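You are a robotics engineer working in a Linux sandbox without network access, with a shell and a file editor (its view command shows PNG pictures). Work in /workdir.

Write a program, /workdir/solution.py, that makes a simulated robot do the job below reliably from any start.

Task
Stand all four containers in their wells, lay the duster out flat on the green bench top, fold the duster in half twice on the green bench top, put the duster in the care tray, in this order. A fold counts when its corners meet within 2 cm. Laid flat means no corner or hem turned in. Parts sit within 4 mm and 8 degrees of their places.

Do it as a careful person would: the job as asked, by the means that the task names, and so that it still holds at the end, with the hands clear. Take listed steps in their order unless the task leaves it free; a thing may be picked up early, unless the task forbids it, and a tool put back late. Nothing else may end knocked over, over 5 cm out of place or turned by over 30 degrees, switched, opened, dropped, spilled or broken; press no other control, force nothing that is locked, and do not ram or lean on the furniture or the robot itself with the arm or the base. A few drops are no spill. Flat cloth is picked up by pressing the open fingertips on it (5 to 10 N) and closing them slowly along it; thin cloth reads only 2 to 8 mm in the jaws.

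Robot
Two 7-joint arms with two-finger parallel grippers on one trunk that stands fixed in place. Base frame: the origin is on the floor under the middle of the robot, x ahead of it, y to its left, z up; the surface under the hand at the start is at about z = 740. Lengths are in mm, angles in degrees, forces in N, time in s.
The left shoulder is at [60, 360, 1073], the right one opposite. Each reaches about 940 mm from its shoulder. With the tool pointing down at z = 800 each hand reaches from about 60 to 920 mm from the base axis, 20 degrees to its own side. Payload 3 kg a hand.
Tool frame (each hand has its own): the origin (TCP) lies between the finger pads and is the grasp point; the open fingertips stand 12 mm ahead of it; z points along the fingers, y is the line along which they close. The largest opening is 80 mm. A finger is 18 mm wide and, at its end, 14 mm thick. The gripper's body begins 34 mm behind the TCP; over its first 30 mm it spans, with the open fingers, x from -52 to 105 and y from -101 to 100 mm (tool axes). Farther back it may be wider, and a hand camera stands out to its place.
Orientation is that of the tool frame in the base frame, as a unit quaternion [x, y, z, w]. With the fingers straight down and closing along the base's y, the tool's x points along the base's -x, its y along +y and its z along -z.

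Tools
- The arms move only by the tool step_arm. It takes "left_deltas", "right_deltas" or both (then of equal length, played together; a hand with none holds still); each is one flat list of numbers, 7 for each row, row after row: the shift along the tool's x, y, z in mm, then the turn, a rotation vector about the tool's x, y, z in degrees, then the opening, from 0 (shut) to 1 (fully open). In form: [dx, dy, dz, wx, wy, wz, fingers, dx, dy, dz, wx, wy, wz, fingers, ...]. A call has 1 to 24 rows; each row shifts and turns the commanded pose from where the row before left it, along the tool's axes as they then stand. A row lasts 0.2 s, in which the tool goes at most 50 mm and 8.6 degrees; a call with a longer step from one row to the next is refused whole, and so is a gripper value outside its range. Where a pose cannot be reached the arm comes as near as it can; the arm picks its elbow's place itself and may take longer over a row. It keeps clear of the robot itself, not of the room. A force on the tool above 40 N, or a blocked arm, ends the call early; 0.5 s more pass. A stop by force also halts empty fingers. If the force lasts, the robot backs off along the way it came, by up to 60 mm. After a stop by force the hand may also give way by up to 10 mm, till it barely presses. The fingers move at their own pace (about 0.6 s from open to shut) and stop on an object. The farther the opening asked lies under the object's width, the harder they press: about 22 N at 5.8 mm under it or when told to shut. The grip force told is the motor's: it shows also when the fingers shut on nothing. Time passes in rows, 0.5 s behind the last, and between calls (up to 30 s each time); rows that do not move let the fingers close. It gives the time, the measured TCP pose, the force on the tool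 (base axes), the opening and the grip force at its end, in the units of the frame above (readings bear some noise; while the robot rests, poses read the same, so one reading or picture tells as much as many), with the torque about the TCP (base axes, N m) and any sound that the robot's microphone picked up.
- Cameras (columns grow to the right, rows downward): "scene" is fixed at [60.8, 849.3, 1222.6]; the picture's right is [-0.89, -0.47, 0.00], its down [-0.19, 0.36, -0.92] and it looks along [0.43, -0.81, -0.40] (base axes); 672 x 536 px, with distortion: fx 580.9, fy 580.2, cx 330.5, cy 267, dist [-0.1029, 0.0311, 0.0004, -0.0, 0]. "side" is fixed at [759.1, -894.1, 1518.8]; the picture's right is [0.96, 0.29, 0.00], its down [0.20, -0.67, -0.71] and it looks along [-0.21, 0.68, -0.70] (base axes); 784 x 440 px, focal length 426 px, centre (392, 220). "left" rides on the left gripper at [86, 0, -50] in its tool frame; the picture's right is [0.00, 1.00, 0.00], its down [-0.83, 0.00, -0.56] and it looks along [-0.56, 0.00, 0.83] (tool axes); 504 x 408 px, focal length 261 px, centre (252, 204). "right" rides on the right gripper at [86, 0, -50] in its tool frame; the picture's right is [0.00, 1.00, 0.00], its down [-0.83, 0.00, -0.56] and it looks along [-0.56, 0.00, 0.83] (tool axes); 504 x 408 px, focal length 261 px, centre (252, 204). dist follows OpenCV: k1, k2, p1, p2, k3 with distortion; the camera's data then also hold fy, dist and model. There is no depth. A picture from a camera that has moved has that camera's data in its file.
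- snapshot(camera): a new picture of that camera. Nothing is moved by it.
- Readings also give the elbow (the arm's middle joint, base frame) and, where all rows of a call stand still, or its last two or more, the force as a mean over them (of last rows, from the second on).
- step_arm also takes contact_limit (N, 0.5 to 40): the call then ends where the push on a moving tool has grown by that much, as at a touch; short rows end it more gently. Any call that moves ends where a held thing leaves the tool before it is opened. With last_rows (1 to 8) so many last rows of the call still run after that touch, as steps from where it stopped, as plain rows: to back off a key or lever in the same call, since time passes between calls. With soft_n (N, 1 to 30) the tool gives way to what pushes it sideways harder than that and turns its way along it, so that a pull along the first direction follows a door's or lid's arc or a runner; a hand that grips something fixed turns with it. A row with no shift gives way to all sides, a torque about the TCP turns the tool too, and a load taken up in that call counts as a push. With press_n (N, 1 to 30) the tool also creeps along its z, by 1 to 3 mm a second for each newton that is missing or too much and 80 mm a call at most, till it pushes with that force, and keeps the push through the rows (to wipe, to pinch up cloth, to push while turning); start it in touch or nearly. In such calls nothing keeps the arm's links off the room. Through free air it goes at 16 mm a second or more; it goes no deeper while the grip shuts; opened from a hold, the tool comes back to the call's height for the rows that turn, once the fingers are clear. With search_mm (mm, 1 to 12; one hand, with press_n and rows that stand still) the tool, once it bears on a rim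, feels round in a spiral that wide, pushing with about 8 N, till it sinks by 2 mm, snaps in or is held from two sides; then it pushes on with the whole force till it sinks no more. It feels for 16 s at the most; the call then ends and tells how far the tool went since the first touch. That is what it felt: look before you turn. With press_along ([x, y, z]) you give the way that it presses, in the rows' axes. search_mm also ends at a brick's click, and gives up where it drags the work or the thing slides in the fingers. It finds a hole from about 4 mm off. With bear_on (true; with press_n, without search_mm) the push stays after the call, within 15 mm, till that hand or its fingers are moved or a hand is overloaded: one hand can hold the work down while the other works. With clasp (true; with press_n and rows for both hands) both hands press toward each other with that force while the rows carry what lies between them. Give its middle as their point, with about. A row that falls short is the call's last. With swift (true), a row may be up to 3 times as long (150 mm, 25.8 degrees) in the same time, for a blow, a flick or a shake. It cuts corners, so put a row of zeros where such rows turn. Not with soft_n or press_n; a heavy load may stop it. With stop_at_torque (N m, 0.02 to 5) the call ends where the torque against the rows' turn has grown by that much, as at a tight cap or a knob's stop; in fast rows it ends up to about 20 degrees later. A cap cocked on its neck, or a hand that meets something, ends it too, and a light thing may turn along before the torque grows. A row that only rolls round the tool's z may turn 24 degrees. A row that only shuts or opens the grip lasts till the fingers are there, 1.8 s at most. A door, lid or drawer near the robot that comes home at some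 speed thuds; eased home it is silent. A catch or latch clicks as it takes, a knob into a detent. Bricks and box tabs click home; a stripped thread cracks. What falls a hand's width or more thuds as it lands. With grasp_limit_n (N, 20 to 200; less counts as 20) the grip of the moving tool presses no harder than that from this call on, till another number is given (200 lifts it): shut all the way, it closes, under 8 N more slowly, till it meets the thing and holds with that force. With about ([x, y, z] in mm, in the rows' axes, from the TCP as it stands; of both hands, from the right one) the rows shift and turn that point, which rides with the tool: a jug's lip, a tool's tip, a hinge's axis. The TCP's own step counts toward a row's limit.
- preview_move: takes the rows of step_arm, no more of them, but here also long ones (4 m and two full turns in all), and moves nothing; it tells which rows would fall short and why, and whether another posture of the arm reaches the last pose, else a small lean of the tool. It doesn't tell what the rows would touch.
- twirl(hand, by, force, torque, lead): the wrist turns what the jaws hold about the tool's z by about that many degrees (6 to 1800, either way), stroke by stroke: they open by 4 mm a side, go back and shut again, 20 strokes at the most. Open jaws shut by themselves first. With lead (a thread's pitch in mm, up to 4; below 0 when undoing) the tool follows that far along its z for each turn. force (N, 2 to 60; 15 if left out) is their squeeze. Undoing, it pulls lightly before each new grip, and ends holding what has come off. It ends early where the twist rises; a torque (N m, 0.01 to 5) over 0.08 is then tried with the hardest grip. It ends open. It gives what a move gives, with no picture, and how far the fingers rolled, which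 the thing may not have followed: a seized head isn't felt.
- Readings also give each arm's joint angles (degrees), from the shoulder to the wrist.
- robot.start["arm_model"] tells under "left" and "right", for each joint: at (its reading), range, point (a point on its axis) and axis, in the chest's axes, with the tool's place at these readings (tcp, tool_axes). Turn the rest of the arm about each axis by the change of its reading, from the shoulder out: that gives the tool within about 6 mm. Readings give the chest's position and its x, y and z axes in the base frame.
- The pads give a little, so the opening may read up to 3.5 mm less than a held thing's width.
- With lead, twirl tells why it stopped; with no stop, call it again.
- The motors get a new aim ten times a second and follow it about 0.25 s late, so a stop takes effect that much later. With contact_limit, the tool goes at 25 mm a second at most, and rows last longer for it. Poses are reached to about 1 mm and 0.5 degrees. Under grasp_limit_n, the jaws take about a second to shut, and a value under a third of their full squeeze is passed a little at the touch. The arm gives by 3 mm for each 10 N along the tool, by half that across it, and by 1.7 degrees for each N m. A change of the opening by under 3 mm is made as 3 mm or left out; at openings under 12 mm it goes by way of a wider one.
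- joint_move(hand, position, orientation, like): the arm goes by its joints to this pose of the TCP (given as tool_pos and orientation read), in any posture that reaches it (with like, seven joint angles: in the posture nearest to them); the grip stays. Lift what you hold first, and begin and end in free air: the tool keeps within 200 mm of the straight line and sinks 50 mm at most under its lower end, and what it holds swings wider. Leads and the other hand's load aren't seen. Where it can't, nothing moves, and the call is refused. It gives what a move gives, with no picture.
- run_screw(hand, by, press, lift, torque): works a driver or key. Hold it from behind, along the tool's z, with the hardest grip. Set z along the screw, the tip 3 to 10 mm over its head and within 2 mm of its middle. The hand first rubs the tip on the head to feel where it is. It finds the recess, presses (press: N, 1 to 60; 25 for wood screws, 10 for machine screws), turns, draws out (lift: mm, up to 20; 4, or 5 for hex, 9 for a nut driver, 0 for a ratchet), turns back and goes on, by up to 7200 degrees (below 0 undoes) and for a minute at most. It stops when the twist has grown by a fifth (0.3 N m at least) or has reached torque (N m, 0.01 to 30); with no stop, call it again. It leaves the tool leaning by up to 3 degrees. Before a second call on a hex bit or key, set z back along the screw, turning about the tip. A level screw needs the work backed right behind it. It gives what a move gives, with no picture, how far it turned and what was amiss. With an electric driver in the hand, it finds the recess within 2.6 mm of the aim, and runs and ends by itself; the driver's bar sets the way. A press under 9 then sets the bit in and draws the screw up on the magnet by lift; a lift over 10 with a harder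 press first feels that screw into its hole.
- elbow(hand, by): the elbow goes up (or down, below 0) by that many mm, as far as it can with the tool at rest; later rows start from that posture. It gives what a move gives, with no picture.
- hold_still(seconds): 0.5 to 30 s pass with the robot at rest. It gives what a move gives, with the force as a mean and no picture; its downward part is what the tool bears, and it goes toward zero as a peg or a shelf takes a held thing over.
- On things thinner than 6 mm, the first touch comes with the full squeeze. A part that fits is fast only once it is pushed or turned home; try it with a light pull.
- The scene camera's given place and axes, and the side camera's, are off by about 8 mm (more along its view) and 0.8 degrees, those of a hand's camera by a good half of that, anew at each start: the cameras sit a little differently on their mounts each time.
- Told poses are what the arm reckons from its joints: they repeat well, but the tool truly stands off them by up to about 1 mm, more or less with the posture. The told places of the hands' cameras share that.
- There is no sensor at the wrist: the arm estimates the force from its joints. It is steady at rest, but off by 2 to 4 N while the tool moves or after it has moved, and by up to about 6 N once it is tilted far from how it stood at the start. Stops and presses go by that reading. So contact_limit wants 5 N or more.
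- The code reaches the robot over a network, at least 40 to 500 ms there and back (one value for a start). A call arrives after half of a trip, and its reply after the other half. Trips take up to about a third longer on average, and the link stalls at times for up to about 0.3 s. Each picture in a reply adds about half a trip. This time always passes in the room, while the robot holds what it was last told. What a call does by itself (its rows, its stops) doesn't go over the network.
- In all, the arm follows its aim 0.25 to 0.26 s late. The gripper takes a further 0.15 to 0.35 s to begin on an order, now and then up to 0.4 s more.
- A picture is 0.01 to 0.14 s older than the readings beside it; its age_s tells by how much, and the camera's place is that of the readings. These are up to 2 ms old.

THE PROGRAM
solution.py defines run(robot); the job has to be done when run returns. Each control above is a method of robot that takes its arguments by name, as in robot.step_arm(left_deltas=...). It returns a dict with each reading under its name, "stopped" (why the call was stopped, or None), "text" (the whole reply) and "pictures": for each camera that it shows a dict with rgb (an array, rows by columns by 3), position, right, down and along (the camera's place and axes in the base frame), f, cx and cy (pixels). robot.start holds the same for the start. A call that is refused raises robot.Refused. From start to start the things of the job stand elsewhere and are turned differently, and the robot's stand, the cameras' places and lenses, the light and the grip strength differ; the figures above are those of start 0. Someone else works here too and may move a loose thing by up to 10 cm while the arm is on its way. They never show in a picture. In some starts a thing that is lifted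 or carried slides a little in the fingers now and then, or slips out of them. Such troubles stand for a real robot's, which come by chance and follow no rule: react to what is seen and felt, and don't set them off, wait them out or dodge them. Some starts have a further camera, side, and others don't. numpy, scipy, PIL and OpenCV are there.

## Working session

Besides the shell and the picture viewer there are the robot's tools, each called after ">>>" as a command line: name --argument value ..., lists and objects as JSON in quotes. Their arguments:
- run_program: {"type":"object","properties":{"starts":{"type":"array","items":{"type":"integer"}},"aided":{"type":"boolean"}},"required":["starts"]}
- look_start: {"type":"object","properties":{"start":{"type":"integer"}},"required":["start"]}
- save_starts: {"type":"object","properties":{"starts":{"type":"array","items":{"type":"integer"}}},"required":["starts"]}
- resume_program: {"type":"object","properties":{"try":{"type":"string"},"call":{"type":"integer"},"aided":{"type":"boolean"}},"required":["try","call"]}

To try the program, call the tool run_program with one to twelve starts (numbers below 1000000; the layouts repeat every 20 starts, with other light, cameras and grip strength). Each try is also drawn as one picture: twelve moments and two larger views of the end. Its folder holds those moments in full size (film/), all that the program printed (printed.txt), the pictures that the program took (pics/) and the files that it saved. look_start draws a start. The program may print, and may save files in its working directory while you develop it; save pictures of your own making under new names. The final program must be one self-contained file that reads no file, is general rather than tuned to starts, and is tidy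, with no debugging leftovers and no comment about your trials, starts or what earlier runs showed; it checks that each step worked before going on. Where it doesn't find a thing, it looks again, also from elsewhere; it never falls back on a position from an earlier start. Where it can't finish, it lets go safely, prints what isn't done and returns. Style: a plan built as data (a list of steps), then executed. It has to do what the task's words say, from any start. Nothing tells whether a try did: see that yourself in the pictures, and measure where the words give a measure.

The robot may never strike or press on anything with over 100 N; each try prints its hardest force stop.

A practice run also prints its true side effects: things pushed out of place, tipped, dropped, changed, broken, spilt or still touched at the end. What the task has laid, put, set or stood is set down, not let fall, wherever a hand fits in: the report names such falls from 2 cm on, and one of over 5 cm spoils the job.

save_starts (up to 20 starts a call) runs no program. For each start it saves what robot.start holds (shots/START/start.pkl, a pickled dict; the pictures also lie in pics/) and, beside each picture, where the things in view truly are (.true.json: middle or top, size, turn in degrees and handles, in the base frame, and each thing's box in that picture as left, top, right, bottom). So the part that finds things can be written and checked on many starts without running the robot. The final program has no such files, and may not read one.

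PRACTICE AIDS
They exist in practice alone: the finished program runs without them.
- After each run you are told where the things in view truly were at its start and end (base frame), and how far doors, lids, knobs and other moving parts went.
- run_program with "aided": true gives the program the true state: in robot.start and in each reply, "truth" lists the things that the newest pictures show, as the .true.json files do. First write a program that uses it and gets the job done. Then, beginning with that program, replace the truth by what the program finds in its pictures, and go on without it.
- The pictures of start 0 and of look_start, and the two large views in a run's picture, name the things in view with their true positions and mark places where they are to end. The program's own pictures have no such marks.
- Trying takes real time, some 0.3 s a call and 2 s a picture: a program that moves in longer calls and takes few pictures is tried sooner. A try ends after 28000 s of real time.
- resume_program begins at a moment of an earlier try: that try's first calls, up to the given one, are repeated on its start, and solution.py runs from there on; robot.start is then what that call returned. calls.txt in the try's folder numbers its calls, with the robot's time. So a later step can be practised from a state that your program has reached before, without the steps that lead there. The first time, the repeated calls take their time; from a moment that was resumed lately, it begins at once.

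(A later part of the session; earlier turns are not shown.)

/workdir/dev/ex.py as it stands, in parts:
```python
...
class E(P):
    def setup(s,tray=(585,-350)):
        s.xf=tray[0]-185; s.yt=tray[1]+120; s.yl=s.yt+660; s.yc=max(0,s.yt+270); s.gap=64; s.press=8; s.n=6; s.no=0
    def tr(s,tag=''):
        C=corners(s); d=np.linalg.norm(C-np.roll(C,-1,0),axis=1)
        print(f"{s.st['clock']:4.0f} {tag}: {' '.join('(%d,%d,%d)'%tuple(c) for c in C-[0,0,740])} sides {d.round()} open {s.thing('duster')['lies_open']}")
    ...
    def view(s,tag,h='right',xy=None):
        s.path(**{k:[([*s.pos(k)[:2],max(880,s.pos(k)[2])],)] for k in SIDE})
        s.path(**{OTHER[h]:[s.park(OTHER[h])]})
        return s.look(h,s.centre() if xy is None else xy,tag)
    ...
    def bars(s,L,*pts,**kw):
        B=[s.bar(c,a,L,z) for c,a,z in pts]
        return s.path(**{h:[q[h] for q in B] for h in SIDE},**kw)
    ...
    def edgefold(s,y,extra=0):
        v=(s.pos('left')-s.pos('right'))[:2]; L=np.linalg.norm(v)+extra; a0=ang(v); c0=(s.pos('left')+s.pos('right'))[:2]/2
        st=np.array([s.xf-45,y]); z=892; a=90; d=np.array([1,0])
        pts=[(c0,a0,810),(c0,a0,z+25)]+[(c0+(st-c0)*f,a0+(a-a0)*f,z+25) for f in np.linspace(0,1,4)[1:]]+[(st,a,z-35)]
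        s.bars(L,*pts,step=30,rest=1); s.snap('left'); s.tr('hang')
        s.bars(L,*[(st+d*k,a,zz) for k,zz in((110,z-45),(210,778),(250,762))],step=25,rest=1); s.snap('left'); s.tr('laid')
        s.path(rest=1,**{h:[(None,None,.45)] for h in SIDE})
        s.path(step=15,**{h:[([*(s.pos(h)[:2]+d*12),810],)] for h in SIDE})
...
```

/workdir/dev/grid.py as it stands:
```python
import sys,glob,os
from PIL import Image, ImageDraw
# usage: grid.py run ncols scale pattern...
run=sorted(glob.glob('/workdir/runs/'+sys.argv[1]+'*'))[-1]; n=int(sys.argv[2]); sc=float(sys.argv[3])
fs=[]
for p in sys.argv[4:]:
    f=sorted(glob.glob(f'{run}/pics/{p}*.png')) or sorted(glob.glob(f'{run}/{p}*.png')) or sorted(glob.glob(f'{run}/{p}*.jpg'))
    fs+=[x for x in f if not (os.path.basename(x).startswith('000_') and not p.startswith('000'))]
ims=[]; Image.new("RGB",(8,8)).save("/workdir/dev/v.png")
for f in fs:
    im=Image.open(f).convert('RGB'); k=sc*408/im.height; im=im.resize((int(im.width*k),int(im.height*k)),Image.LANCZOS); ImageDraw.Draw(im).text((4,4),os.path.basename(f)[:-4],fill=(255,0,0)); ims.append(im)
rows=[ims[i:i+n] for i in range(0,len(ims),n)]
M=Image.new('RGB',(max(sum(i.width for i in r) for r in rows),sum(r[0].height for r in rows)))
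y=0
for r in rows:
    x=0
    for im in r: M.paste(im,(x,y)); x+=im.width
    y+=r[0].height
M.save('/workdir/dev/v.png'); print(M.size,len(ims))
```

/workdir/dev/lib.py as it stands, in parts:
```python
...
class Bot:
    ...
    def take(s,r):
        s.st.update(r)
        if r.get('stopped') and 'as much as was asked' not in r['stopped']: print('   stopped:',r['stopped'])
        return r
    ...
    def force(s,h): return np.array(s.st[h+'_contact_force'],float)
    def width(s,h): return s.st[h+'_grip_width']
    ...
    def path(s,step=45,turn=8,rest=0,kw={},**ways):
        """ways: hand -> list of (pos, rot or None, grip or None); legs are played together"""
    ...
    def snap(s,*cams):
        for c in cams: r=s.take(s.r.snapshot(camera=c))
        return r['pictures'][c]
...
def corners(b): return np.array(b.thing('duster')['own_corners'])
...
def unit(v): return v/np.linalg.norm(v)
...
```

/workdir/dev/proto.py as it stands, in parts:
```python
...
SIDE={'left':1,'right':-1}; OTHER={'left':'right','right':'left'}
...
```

View /workdir/dev/v.png

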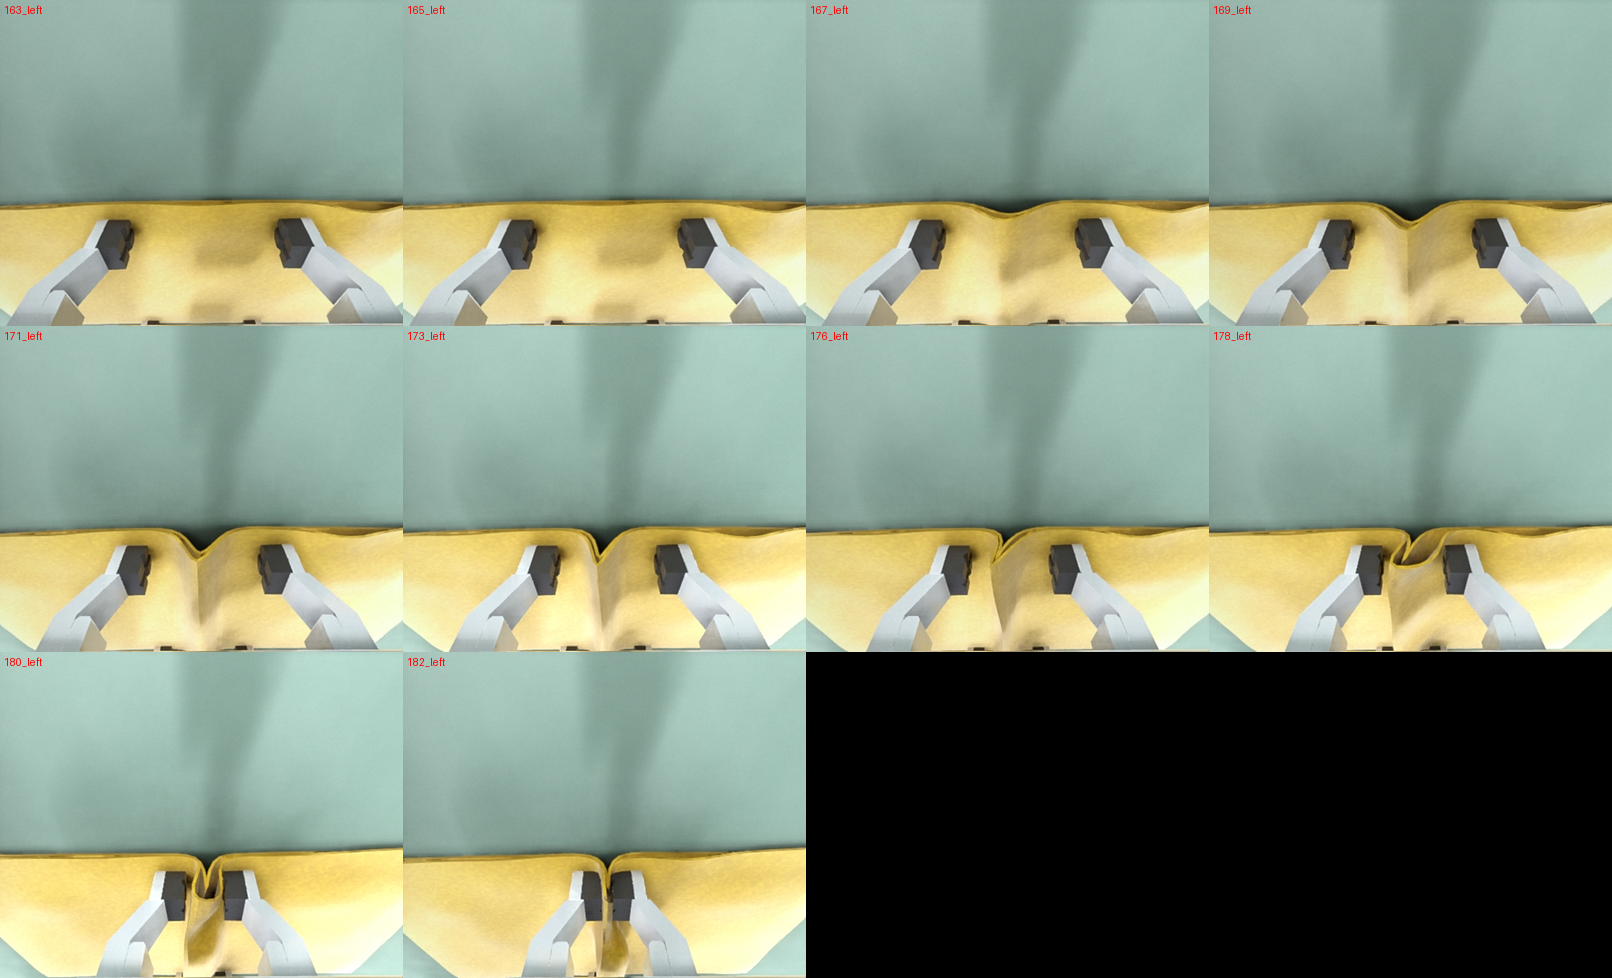

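```bash
cd /workdir; cat >> dev/ex.py <<'E'
def nip(s,H,gap=74,to=32,press=9,rise=2):
    g=gap/80; rows=[0,0,0,0,0,0,g]*7
    for i in range(1,7): rows+=[0,0,0,0,0,0,(gap+(to-gap)*i/6)/80]
    rows+=[0,0,0,0,0,0,to/80]*2
    s.take(s.r.step_arm(**{h+'_deltas':rows for h in H},press_n=press))
    rows=[0,0,-rise,0,0,0,to/80]+[0,0,0,0,0,0,to/80]*2+[0,0,0,0,0,0,to/160]+[0]*7*2
    s.take(s.r.step_arm(**{h+'_deltas':rows for h in H}))
    for h in H: s.grip[h]=0
    print('  nip',[(s.pos(h),s.width(h),s.force(h)[2]) for h in H])
E.nip=nip
def pinch_bar(s,c,a,L,tag):
    g=s.gap/80; s.grip={h:g for h in SIDE}
    s.bars(max(L,300),(c,a,880)); s.bars(L,(c,a,800),(c,a,760),step=30,rest=1); s.nip(list(SIDE),s.gap,s.gap-43)
E.pinch_bar=pinch_bar
E
cat > solution.py <<'E'
import sys; sys.path.insert(0,'/workdir/dev')
from ex import *
def run(robot):
    b=E(robot); b.setup(); b.snap('right'); H=['left','right']
    C=corners(b)[:,:2]; l=(C[1]+C[2])/2; r=(C[0]+C[3])/2; t=unit(l-r); n=np.array([t[1],-t[0]]); m=(l+r)/2
    b.go('right',[500,-200,950],ori(45)); b.gap=74; b.lean={'left':0,'right':5}
    b.pinch_bar(m+n*80,ang(-n),136,'f2'); b.snap('left'); b.tr('pinched')
    b.edgefold(0)
    b.bars(300,((b.xf+200,0),90,900))
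    b.view('f2')
E
```

```text
(no output)
```

>>> resume_program --try "025_start4" --call 116 --aided true

```text
start 4: the program ran to its end; ended at 340 s after 18 calls; force stops 0; side effects: none; picture: runs/027_start4/film.png
truly, at the start (base frame, mm): light oil bottle middle [764.0, 28.0, 790.0], turned -125.0 degrees; metal polish pot middle [679.0, 311.0, 766.0], turned -30.0 degrees; grease tub middle [585.0, 169.0, 770.0], turned 25.0 degrees; wax stick middle [575.0, 347.0, 771.0], turned -132.0 degrees; duster middle [690.0, -43.0, 760.0], its own corners [[676.0, -68.0, 741.0], [673.0, 66.0, 742.0], [662.0, -48.0, 817.0], [657.0, -173.0, 741.0]], 23% lying open; green bench top top [660.0, -35.0, 740.0], turned 90.0 degrees; care tray top [554.0, -350.0, 748.0], turned 90.0 degrees; care tray middle [585.0, -350.0, 754.0], turned -90.0 degrees
truly, at the end (base frame, mm): light oil bottle middle [430.0, 403.0, 790.0], turned -126.0 degrees; metal polish pot middle [597.0, 406.0, 766.0], turned -30.0 degrees; grease tub middle [523.0, 404.0, 770.0], turned 26.0 degrees; wax stick middle [481.0, 405.0, 771.0], turned -134.0 degrees; duster middle [533.0, 1.0, 746.0], its own corners [[424.0, 38.0, 746.0], [420.0, 3.0, 741.0], [496.0, 104.0, 741.0], [461.0, 77.0, 741.0]], 31% lying open; green bench top top [660.0, -35.0, 740.0], turned 90.0 degrees; care tray top [554.0, -350.0, 748.0], turned 90.0 degrees
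truly, parts that move: light switch rocker turns from -7 (shut) to 7 (open) degrees: 7 at the start, 7 to 7 on the way, 7 at the end
  nip [(array([544.5,  73.3, 755.4]), 12.8, np.float64(5.2)), (array([577.6, -57.2, 754.3]), 2.4, np.float64(3.6))]
 317 pinched: (413,48,1) (668,123,2) (658,125,8) (412,46,5) sides [266.  12. 258.   5.] open 0.43
 323 hang: (334,14,-78) (378,3,-78) (374,93,-17) (325,75,-36) sides [ 45. 109.  56.  75.] open 0.11
 327 laid: (427,30,5) (425,-4,1) (496,101,1) (462,72,1) sides [ 34. 127.  45.  55.] open 0.29
 339 f2: (424,38,6) (420,3,1) (496,104,1) (461,77,1) sides [ 36. 126.  44.  54.] open 0.31
```

```bash
cd /workdir; python3 dev/grid.py 027_start4 5 .7 16 17 d0; tail -1 runs/027_start4/calls.txt
```

```text
(1693, 285) 5
134 339.8 s snapshot
```

View /workdir/dev/v.png

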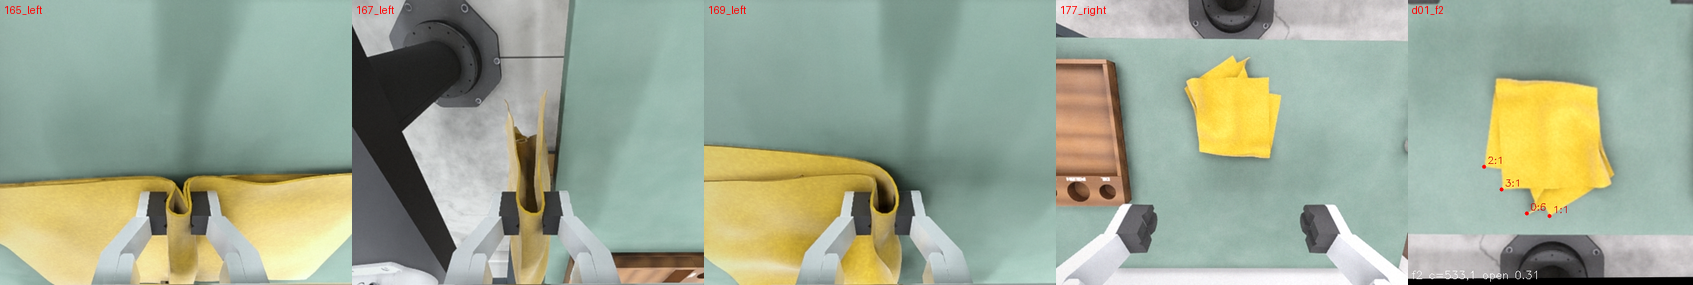

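```bash
cd /workdir; sed -i 's/press=9,rise=2/press=9,rise=4.5/; s/s.gap,s.gap-43/s.gap,s.gap-30/' dev/ex.py
```

```text
(no output)
```

>>> resume_program --try "025_start4" --call 116 --aided true

```text
start 4: the program ran to its end; ended at 344 s after 18 calls; force stops 0; side effects: none; picture: runs/028_start4/film.png
truly, at the start (base frame, mm): light oil bottle middle [764.0, 28.0, 790.0], turned -125.0 degrees; metal polish pot middle [679.0, 311.0, 766.0], turned -30.0 degrees; grease tub middle [585.0, 169.0, 770.0], turned 25.0 degrees; wax stick middle [575.0, 347.0, 771.0], turned -132.0 degrees; duster middle [690.0, -43.0, 760.0], its own corners [[676.0, -68.0, 741.0], [673.0, 66.0, 742.0], [662.0, -48.0, 817.0], [657.0, -173.0, 741.0]], 23% lying open; green bench top top [660.0, -35.0, 740.0], turned 90.0 degrees; care tray top [554.0, -350.0, 748.0], turned 90.0 degrees; care tray middle [585.0, -350.0, 754.0], turned -90.0 degrees
truly, at the end (base frame, mm): light oil bottle middle [430.0, 403.0, 790.0], turned -126.0 degrees; metal polish pot middle [597.0, 406.0, 766.0], turned -30.0 degrees; grease tub middle [523.0, 404.0, 770.0], turned 26.0 degrees; wax stick middle [481.0, 405.0, 771.0], turned -134.0 degrees; duster middle [529.0, -6.0, 746.0], its own corners [[415.0, 16.0, 743.0], [415.0, -2.0, 741.0], [488.0, 98.0, 741.0], [461.0, 76.0, 743.0]], 31% lying open; green bench top top [660.0, -35.0, 740.0], turned 90.0 degrees; care tray top [554.0, -350.0, 748.0], turned 90.0 degrees
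truly, parts that move: light switch rocker turns from -7 (shut) to 7 (open) degrees: 7 at the start, 7 to 7 on the way, 7 at the end
  nip [(array([544.2,  74. , 756.6]), 13.2, np.float64(0.8)), (array([577.2, -57.8, 754.8]), 4.0, np.float64(1.1))]
 320 pinched: (405,50,1) (667,126,2) (657,129,7) (403,50,4) sides [273.  12. 266.   4.] open 0.46
 325 hang: (350,-4,-83) (390,-4,-77) (372,90,-18) (329,76,-36) sides [ 40. 112.  49.  95.] open 0.11
 329 laid: (419,8,4) (420,-9,1) (489,94,1) (463,71,3) sides [ 17. 124.  35.  77.] open 0.3
 343 f2: (415,16,3) (415,-2,1) (488,98,1) (461,76,3) sides [ 18. 124.  35.  76.] open 0.31
```

```bash
cd /workdir; python3 dev/grid.py 028_start4 5 .7 16 17 d0; tail -1 runs/028_start4/calls.txt
```

```text
(1693, 285) 5
134 343.2 s snapshot
```

View /workdir/dev/v.png

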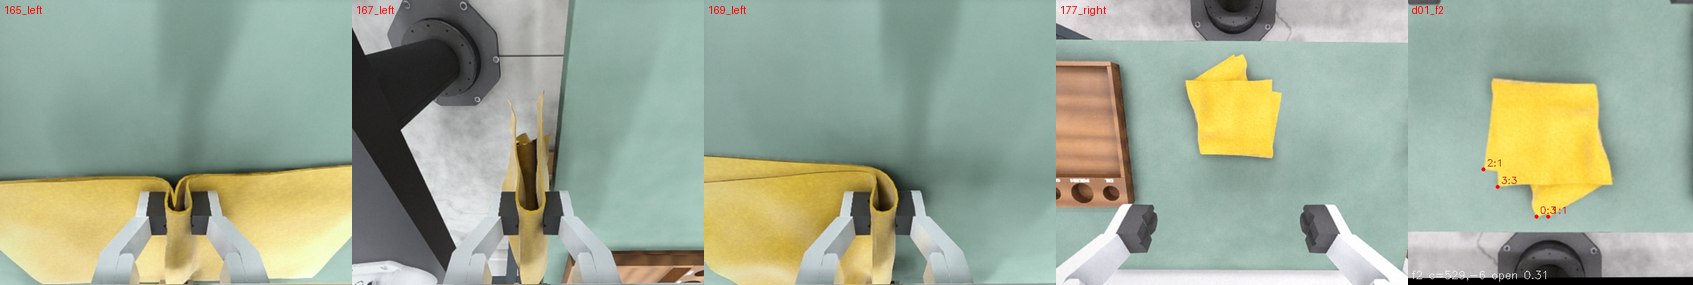

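```bash
cd /workdir; sed -i 's/press=9,rise=4.5/press=9,rise=7.5/; s/s.gap,s.gap-30/s.gap,s.gap-26/' dev/ex.py; sed -i 's/b.gap=74/b.gap=60/' solution.py
```

```text
(no output)
```

>>> resume_program --try "025_start4" --call 116 --aided true

```text
start 4: the program ran to its end; ended at 345 s after 18 calls; force stops 0; side effects: none; picture: runs/029_start4/film.png
truly, at the start (base frame, mm): light oil bottle middle [764.0, 28.0, 790.0], turned -125.0 degrees; metal polish pot middle [679.0, 311.0, 766.0], turned -30.0 degrees; grease tub middle [585.0, 169.0, 770.0], turned 25.0 degrees; wax stick middle [575.0, 347.0, 771.0], turned -132.0 degrees; duster middle [690.0, -43.0, 760.0], its own corners [[676.0, -68.0, 741.0], [673.0, 66.0, 742.0], [662.0, -48.0, 817.0], [657.0, -173.0, 741.0]], 23% lying open; green bench top top [660.0, -35.0, 740.0], turned 90.0 degrees; care tray top [554.0, -350.0, 748.0], turned 90.0 degrees; care tray middle [585.0, -350.0, 754.0], turned -90.0 degrees
truly, at the end (base frame, mm): light oil bottle middle [430.0, 403.0, 790.0], turned -126.0 degrees; metal polish pot middle [597.0, 406.0, 766.0], turned -30.0 degrees; grease tub middle [523.0, 404.0, 770.0], turned 26.0 degrees; wax stick middle [481.0, 405.0, 771.0], turned -134.0 degrees; duster middle [536.0, -11.0, 746.0], its own corners [[420.0, -16.0, 741.0], [424.0, -25.0, 741.0], [475.0, 76.0, 741.0], [467.0, 77.0, 743.0]], 31% lying open; green bench top top [660.0, -35.0, 740.0], turned 90.0 degrees; care tray top [554.0, -350.0, 748.0], turned 90.0 degrees
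truly, parts that move: light switch rocker turns from -7 (shut) to 7 (open) degrees: 7 at the start, 7 to 7 on the way, 7 at the end
  nip [(array([543.3,  73.8, 758.1]), 2.4, np.float64(0.1)), (array([577.7, -57.6, 757.6]), 2.8, np.float64(1.7))]
 320 pinched: (400,46,1) (689,118,2) (675,123,5) (405,54,5) sides [298.  15. 279.  10.] open 0.47
 325 hang: (352,-5,-89) (380,-9,-85) (380,78,-33) (338,80,-35) sides [ 29. 101.  42. 102.] open 0.11
 329 laid: (420,-16,1) (424,-26,1) (475,76,1) (466,77,4) sides [ 11. 114.  10. 104.] open 0.28
 344 f2: (420,-16,1) (424,-25,1) (475,76,1) (467,77,3) sides [ 10. 113.   8. 104.] open 0.31
```

```bash
cd /workdir; python3 dev/grid.py 029_start4 5 .7 16 17 d0; tail -1 runs/029_start4/calls.txt
```

```text
(1693, 285) 5
134 344.2 s snapshot
```

View /workdir/dev/v.png

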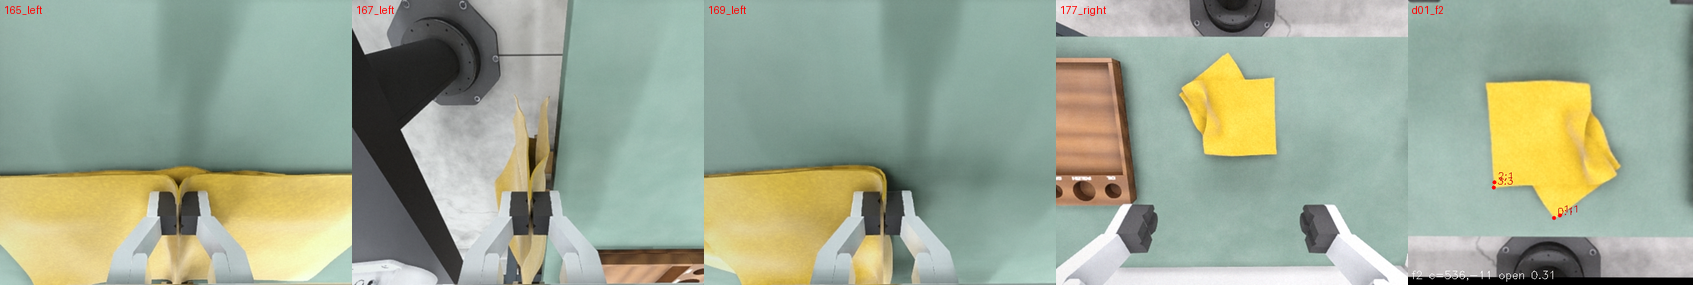

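```bash
cd /workdir; cat >> dev/ex.py <<'E'
def nip2(s,H,gap,press=9,n=6):
    g=gap/80; rows=[0,0,0,0,0,0,g]*7
    for i in range(1,n+1): rows+=[0,0,0,0,0,0,g*(1-i/n)]
    rows+=[0]*14
    s.take(s.r.step_arm(**{h+'_deltas':rows for h in H},press_n=press))
    for h in H: s.grip[h]=0
    print('  nip',[(s.pos(h),s.width(h)) for h in H])
E.nip2=nip2
def pinch_bar(s,c,a,L,tag):
    g=s.gap/80; s.grip={h:g for h in SIDE}
    s.bars(max(L,300),(c,a,880)); s.bars(L,(c,a,800),(c,a,760),step=30,rest=1); s.nip2(list(SIDE),s.gap,s.press)
E.pinch_bar=pinch_bar
E
sed -i 's/b.gap=60/b.gap=46; b.press=10/' solution.py
```

```text
(no output)
```

>>> resume_program --try "025_start4" --call 116 --aided true

```text
start 4: the program ran to its end; ended at 333 s after 17 calls; force stops 0; side effects: none; picture: runs/030_start4/film.png
truly, at the start (base frame, mm): light oil bottle middle [764.0, 28.0, 790.0], turned -125.0 degrees; metal polish pot middle [679.0, 311.0, 766.0], turned -30.0 degrees; grease tub middle [585.0, 169.0, 770.0], turned 25.0 degrees; wax stick middle [575.0, 347.0, 771.0], turned -132.0 degrees; duster middle [690.0, -43.0, 760.0], its own corners [[676.0, -68.0, 741.0], [673.0, 66.0, 742.0], [662.0, -48.0, 817.0], [657.0, -173.0, 741.0]], 23% lying open; green bench top top [660.0, -35.0, 740.0], turned 90.0 degrees; care tray top [554.0, -350.0, 748.0], turned 90.0 degrees; care tray middle [585.0, -350.0, 754.0], turned -90.0 degrees
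truly, at the end (base frame, mm): light oil bottle middle [430.0, 403.0, 790.0], turned -126.0 degrees; metal polish pot middle [597.0, 406.0, 766.0], turned -30.0 degrees; grease tub middle [523.0, 404.0, 770.0], turned 26.0 degrees; wax stick middle [481.0, 405.0, 771.0], turned -134.0 degrees; duster middle [553.0, 6.0, 749.0], its own corners [[456.0, 70.0, 741.0], [613.0, 69.0, 742.0], [615.0, 72.0, 746.0], [467.0, 77.0, 745.0]], 25% lying open; green bench top top [660.0, -35.0, 740.0], turned 90.0 degrees; care tray top [554.0, -350.0, 748.0], turned 90.0 degrees; light switch rocker middle [933.0, 250.0, 1193.0], turned to 7.0 degrees (shut -7.0, open 7.0)
truly, parts that move: light switch rocker turns from -7 (shut) to 7 (open) degrees: 7 at the start, 7 to 7 on the way, 7 at the end
  nip [(array([544.7,  72.7, 755. ]), 2.4), (array([578.2, -55.8, 754.3]), 2.8)]
 312 pinched: (409,53,1) (678,122,2) (672,123,6) (407,54,5) sides [278.   7. 274.   5.] open 0.46
   stopped: stopped in row 5 (left hand): the arm was blocked (arm near the other arm); the commanded pose is now the measured one
 315 hang: (470,66,1) (613,104,2) (606,106,7) (468,67,5) sides [148.   9. 143.   5.] open 0.26
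 319 laid: (467,71,1) (628,64,1) (631,68,2) (479,78,4) sides [161.   5. 152.  14.] open 0.24
   stopped: stopped in row 2 (left hand): the arm was blocked (arm near the other arm); the commanded pose is now the measured one
 332 f2: (456,70,1) (613,69,2) (615,72,6) (467,77,5) sides [157.   5. 148.  14.] open 0.25
```

```bash
cd /workdir; python3 dev/grid.py 030_start4 5 .7 16 17 d0; tail -1 runs/030_start4/calls.txt
```

```text
(1693, 285) 5
133 332.5 s snapshot
```

View /workdir/dev/v.png

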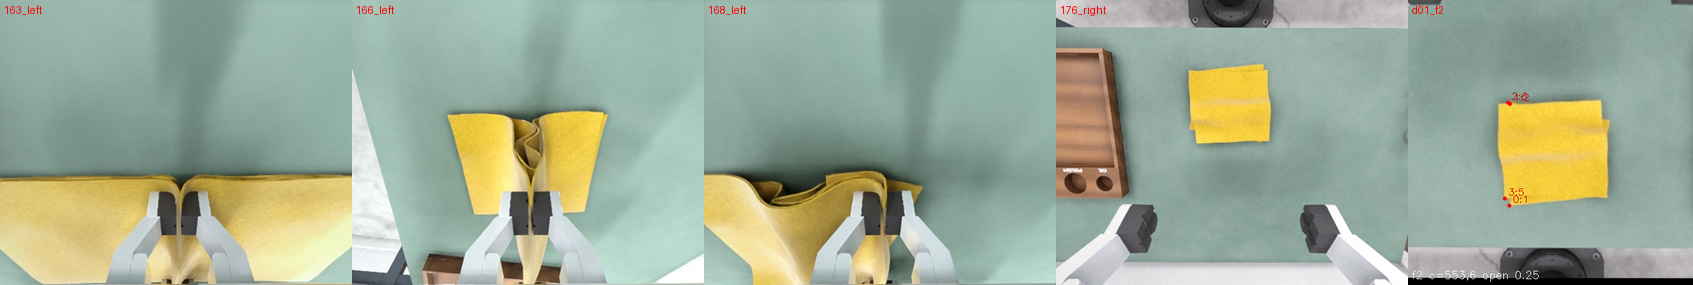

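```bash
cd /workdir; cat solution.py; cat dev/lib.py; cat dev/geo.py
```

```text
import sys; sys.path.insert(0,'/workdir/dev')
from ex import *
def run(robot):
    b=E(robot); b.setup(); b.snap('right'); H=['left','right']
    C=corners(b)[:,:2]; l=(C[1]+C[2])/2; r=(C[0]+C[3])/2; t=unit(l-r); n=np.array([t[1],-t[0]]); m=(l+r)/2
    b.go('right',[500,-200,950],ori(45)); b.gap=46; b.press=10; b.lean={'left':0,'right':5}
    b.pinch_bar(m+n*80,ang(-n),136,'f2'); b.snap('left'); b.tr('pinched')
    b.edgefold(0)
    b.bars(300,((b.xf+200,0),90,900))
    b.view('f2')
import numpy as np, time
from scipy.spatial.transform import Rotation as Rot
np.set_printoptions(precision=1,suppress=True,linewidth=170)
BENCH=740.; T0=time.time()
DOWN=Rot.from_quat([0,1,0,0])
def ori(yaw=0,pitch=0,roll=0):
    """yaw about base z; pitch>0 swings the fingers away from the camera side; roll about tool x"""
    return Rot.from_euler('z',yaw,degrees=True)*DOWN*Rot.from_euler('y',-pitch,degrees=True)*Rot.from_euler('x',roll,degrees=True)
class Bot:
    def __init__(s,robot):
        s.r=robot; s.st=dict(robot.start)
        if 'left_tool_pos' not in s.st: s.take(robot.hold_still(seconds=.5))
        s.grip={h:(1. if s.st[h+'_grip_width']>75 else 0. if s.st[h+'_gripper_force']>5 else s.st[h+'_grip_width']/80) for h in('left','right')}
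    def take(s,r):
        s.st.update(r)
        if r.get('stopped') and 'as much as was asked' not in r['stopped']: print('   stopped:',r['stopped'])
        return r
    def pos(s,h): return np.array(s.st[h+'_tool_pos'],float)
    def rot(s,h): return Rot.from_quat(s.st[h+'_orientation'])
    def force(s,h): return np.array(s.st[h+'_contact_force'],float)
    def width(s,h): return s.st[h+'_grip_width']
    def thing(s,n): return [t for t in s.st['truth'] if t['name']==n][-1]
    def rows(s,h,poses):
        p,R=s.pos(h),s.rot(h); out=[]
        for q,Q,g in poses:
            out.append([*R.inv().apply(q-p),*(R.inv()*Q).as_rotvec(degrees=True),g]); p,R=q,Q
        return out
    def path(s,step=45,turn=8,rest=0,kw={},**ways):
        """ways: hand -> list of (pos, rot or None, grip or None); legs are played together"""
        n=len(next(iter(ways.values()))); cur={h:(s.pos(h),s.rot(h)) for h in ways}; poses={h:[] for h in ways}
        for i in range(n):
            tg={}; k=1
            for h in ways:
                w=list(ways[h][i])+[None,None]; p=cur[h][0] if w[0] is None else np.array(w[0],float); R=cur[h][1] if w[1] is None else w[1]
                if w[2] is not None: s.grip[h]=w[2]
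                tg[h]=(p,R); k=max(k,np.ceil(np.linalg.norm(p-cur[h][0])/step),np.ceil(np.degrees((cur[h][1].inv()*R).magnitude())/turn))
            for h in ways:
                p0,R0=cur[h]; p,R=tg[h]; rv=(R0.inv()*R).as_rotvec()
                for j in range(1,int(k)+1): poses[h].append((p0+(p-p0)*j/k,R0*Rot.from_rotvec(rv*j/k),s.grip[h]))
                cur[h]=tg[h]
        for h in ways: poses[h]+=[poses[h][-1]]*rest
        rows={h:s.rows(h,poses[h]) for h in ways}
        N=len(next(iter(rows.values())))
        for a in range(0,N,24):
            r=s.take(s.r.step_arm(**{h+'_deltas':[float(v) for row in rows[h][a:a+24] for v in row] for h in ways},**kw))
            if r['stopped']: break
        return r
    def go(s,h,p=None,R=None,g=None,step=45,turn=8,rest=0,**kw):
        return s.path(step=step,turn=turn,rest=rest,kw=kw,**{h:[(p,R,g)]})
    def snap(s,*cams):
        for c in cams: r=s.take(s.r.snapshot(camera=c))
        return r['pictures'][c]
    def show(s,tag=''):
        d=s.thing('duster'); C=np.array(d['own_corners'])-[0,0,740]
        print(f"{s.st['clock']:5.0f} {tag}: {' '.join('(%d,%d,%d)'%tuple(c) for c in C)} top {d['top_z']-740:.0f} open {d['lies_open']} w {s.width('left')},{s.width('right')} Fy {s.force('left')[1]},{s.force('right')[1]} rt {time.time()-T0:.0f}")
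def corners(b): return np.array(b.thing('duster')['own_corners'])
def pinch(b,h,xy,yaw,g=.5,press=7,z0=None,n=6,pitch=0,above=850):
    R=ori(yaw,pitch)
    b.go(h,[*xy,max(above,b.pos(h)[2]-150)],R,g)
    b.go(h,[*xy,z0 or 762],step=30,rest=1)
    b.go(h,[*xy,748],step=3,contact_limit=5)
    z=b.pos(h)[2]
    rows=[0,0,0,0,0,0,g]*3
    for i in range(1,n+1): rows+=[0,0,0,0,0,0,g*(1-i/n)]
    rows+=[0]*7*2
    b.take(b.r.step_arm(**{h+'_deltas':rows},press_n=press)); b.grip[h]=0
    print('   pinch',h,'touch z',z,'->',b.pos(h),b.force(h),'w',b.width(h))
def over(b,h,xy,z=1120,pitch=-22,yaw=0):
    R=ori(yaw,pitch); cam=np.array([xy[0],xy[1],z])-Rot.from_euler('z',yaw,degrees=True).apply([20,0,0])
    b.go(h,cam-R.apply([86,0,-50]),R,1); return b.snap(h)
import cv2
from PIL import Image
from geo import project
X0,X1,Y0,Y1=200,1000,-450,500
def yellow(rgb):
    f=cv2.GaussianBlur(rgb,(0,0),.7).astype(np.float32)+4; r,g,b=f[...,0],f[...,1],f[...,2]
    return ((r>g*.98)&(g>r*.7)&(b<g*.8)&(g>40)).astype(np.uint8)
def plan_view(p,img,z=741):
    X,Y=np.meshgrid(np.arange(X1,X0,-1.),np.arange(Y1,Y0,-1.),indexing='ij')
    uv=project(p,np.stack([X,Y,np.full_like(X,z)],-1)).astype(np.float32)
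    return cv2.remap(img,uv[...,0]-.5,uv[...,1]-.5,cv2.INTER_LINEAR)
def px(q): return (int(round(Y1-q[1])),int(round(X1-q[0])))
def outline(p):
    m=plan_view(p,yellow(p['rgb'])*255)>127
    cs,_=cv2.findContours(m.astype(np.uint8),cv2.RETR_EXTERNAL,cv2.CHAIN_APPROX_NONE); c=max(cs,key=cv2.contourArea)[:,0]
    return np.stack([X1-c[:,1],Y1-c[:,0]],1).astype(float)
_n=[0]
def draw(b,p,tag,pts=()):
    im=plan_view(p,p['rgb']).copy(); C=corners(b)
    for i,c in enumerate(C):
        cv2.circle(im,px(c),3,(255,0,0),-1); cv2.putText(im,f'{i}:{c[2]-740:.0f}',px(c+[5,-5,0]),0,.5,(200,0,0),1)
    for q in pts: cv2.drawMarker(im,px(q),(0,0,255),0,12,2)
    c=b.thing('duster')['centre']; u,v=px(c); im=np.pad(im,((250,250),(250,250),(0,0)))[v+30:v+470,u+30:u+470].copy()
    cv2.putText(im,f"{tag} c={c[0]:.0f},{c[1]:.0f} open {b.thing('duster')['lies_open']}",(5,430),0,.55,(255,255,255),1)
    _n[0]+=1; Image.fromarray(im).save(f'd{_n[0]:02d}_{tag}.png')
def pinch2(b,xy,yaw,g=.4,press=7,n=6,above=850,z0=762):
    H=list(xy)
    b.path(**{h:[([*xy[h],above],ori(yaw[h]),g)] for h in H})
    b.path(step=30,rest=1,**{h:[([*xy[h],z0],)] for h in H})
    for h in H:
        b.go(h,[*xy[h],748],step=3,contact_limit=5)
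        rows=[0,0,0,0,0,0,g]*3
        for i in range(1,n+1): rows+=[0,0,0,0,0,0,g*(1-i/n)]
        rows+=[0]*7*2
        b.take(b.r.step_arm(**{h+'_deltas':rows},press_n=press)); b.grip[h]=0
        print('   pinch',h,b.pos(h),b.force(h),'w',b.width(h))
        b.go(h,b.pos(h)+[0,0,4])

def unit(v): return v/np.linalg.norm(v)
def ang(v): return np.degrees(np.arctan2(v[1],v[0]))
def dirv(a): return np.array([np.cos(np.radians(a)),np.sin(np.radians(a))])
def inside(o,q): return cv2.pointPolygonTest(o.astype(np.float32),(float(q[0]),float(q[1])),True)
def spot(o,target,ridge,gap=48,margin=5):
    n=np.array([-ridge[1],ridge[0]]); best=None
    for dx in range(-60,61,2):
        for dy in range(-60,61,2):
            d=np.hypot(dx,dy)
            if best and d>=best[0]: continue
            q=target+[dx,dy]
            if all(inside(o,q+s*n*(gap/2+2))>=margin for s in(1,-1)): best=(d,q)
    return best[1]
def yaw_for(h,ridge):
    a=ang(ridge); c=-90 if h=='left' else 90
    return (a-c+90)%180-90+c
def close(b,h,g,press=7,n=10):
    rows=[0,0,0,0,0,0,g]*2
    for i in range(1,n+1): rows+=[0,0,0,0,0,0,g*(1-i/n)]
    rows+=[0]*7*2
    b.take(b.r.step_arm(**{h+'_deltas':rows},press_n=press)); b.grip[h]=0
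def pinch(b,h,xy,yaw,g=.6,press=7,n=10,above=850,z0=762):
    b.go(h,[*xy,above],ori(yaw),g)
    b.go(h,[*xy,z0],step=30,rest=1)
    b.go(h,[*xy,748],step=3,contact_limit=5); z=b.pos(h)[2]
    close(b,h,g,press,n); w=b.width(h)
    b.go(h,b.pos(h)+[0,0,6],rest=1)
    print('   pinch',h,xy,'yaw %.0f'%yaw,'z',z,'w',w,b.width(h))
def both(b,*pts,step=30,**kw):
    """pts: (x,L,z) or (x,L,z,yc)"""
    return b.path(step=step,**{h:[([p[0],(p[3] if len(p)>3 else 0)+s*p[1]/2,p[2]],) for p in pts] for h,s in(('left',1),('right',-1))},**kw)
def stretch(b,L,Lmax,d=8):
    z=b.pos('left')[2]; x=b.pos('left')[0]
    while L<Lmax:
        L+=d
        both(b,(x,L,z),rest=3); print('   L',round(L),b.force('left'),b.force('right'),b.width('left'),b.width('right'))
        if b.force('right')[1]-b.force('left')[1]>7: break
    return L
import numpy as np, cv2, json, pickle
from PIL import Image
def load(path):
    d=json.load(open(path.replace('.png','.json')))
    for k in('position','right','down','along','dist'):
        if k in d: d[k]=np.array(d[k],float)
    d['rgb']=np.array(Image.open(path).convert('RGB'))
    return d
def project(p,X):
    X=np.asarray(X,float)-p['position']
    z=X@p['along']; x=X@p['right']/z; y=X@p['down']/z
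    if 'dist' in p:
        k1,k2,p1,p2,k3=p['dist']; r=x*x+y*y; s=1+r*(k1+r*(k2+r*k3))
        x,y=x*s+2*p1*x*y+p2*(r+2*x*x), y*s+p1*(r+2*y*y)+2*p2*x*y
    return np.stack([p['cx']+p['f']*x,p['cy']+p.get('fy',p['f'])*y],-1)
def rect(p,x0,x1,y0,y1,z,res=1.0):
    xs=np.arange(x1,x0,-res); ys=np.arange(y1,y0,-res)
    X,Y=np.meshgrid(xs,ys,indexing='ij')
    uv=project(p,np.stack([X,Y,np.full_like(X,z)],-1)).astype(np.float32)
    return cv2.remap(p['rgb'],uv[...,0]-.5,uv[...,1]-.5,cv2.INTER_CUBIC)
```

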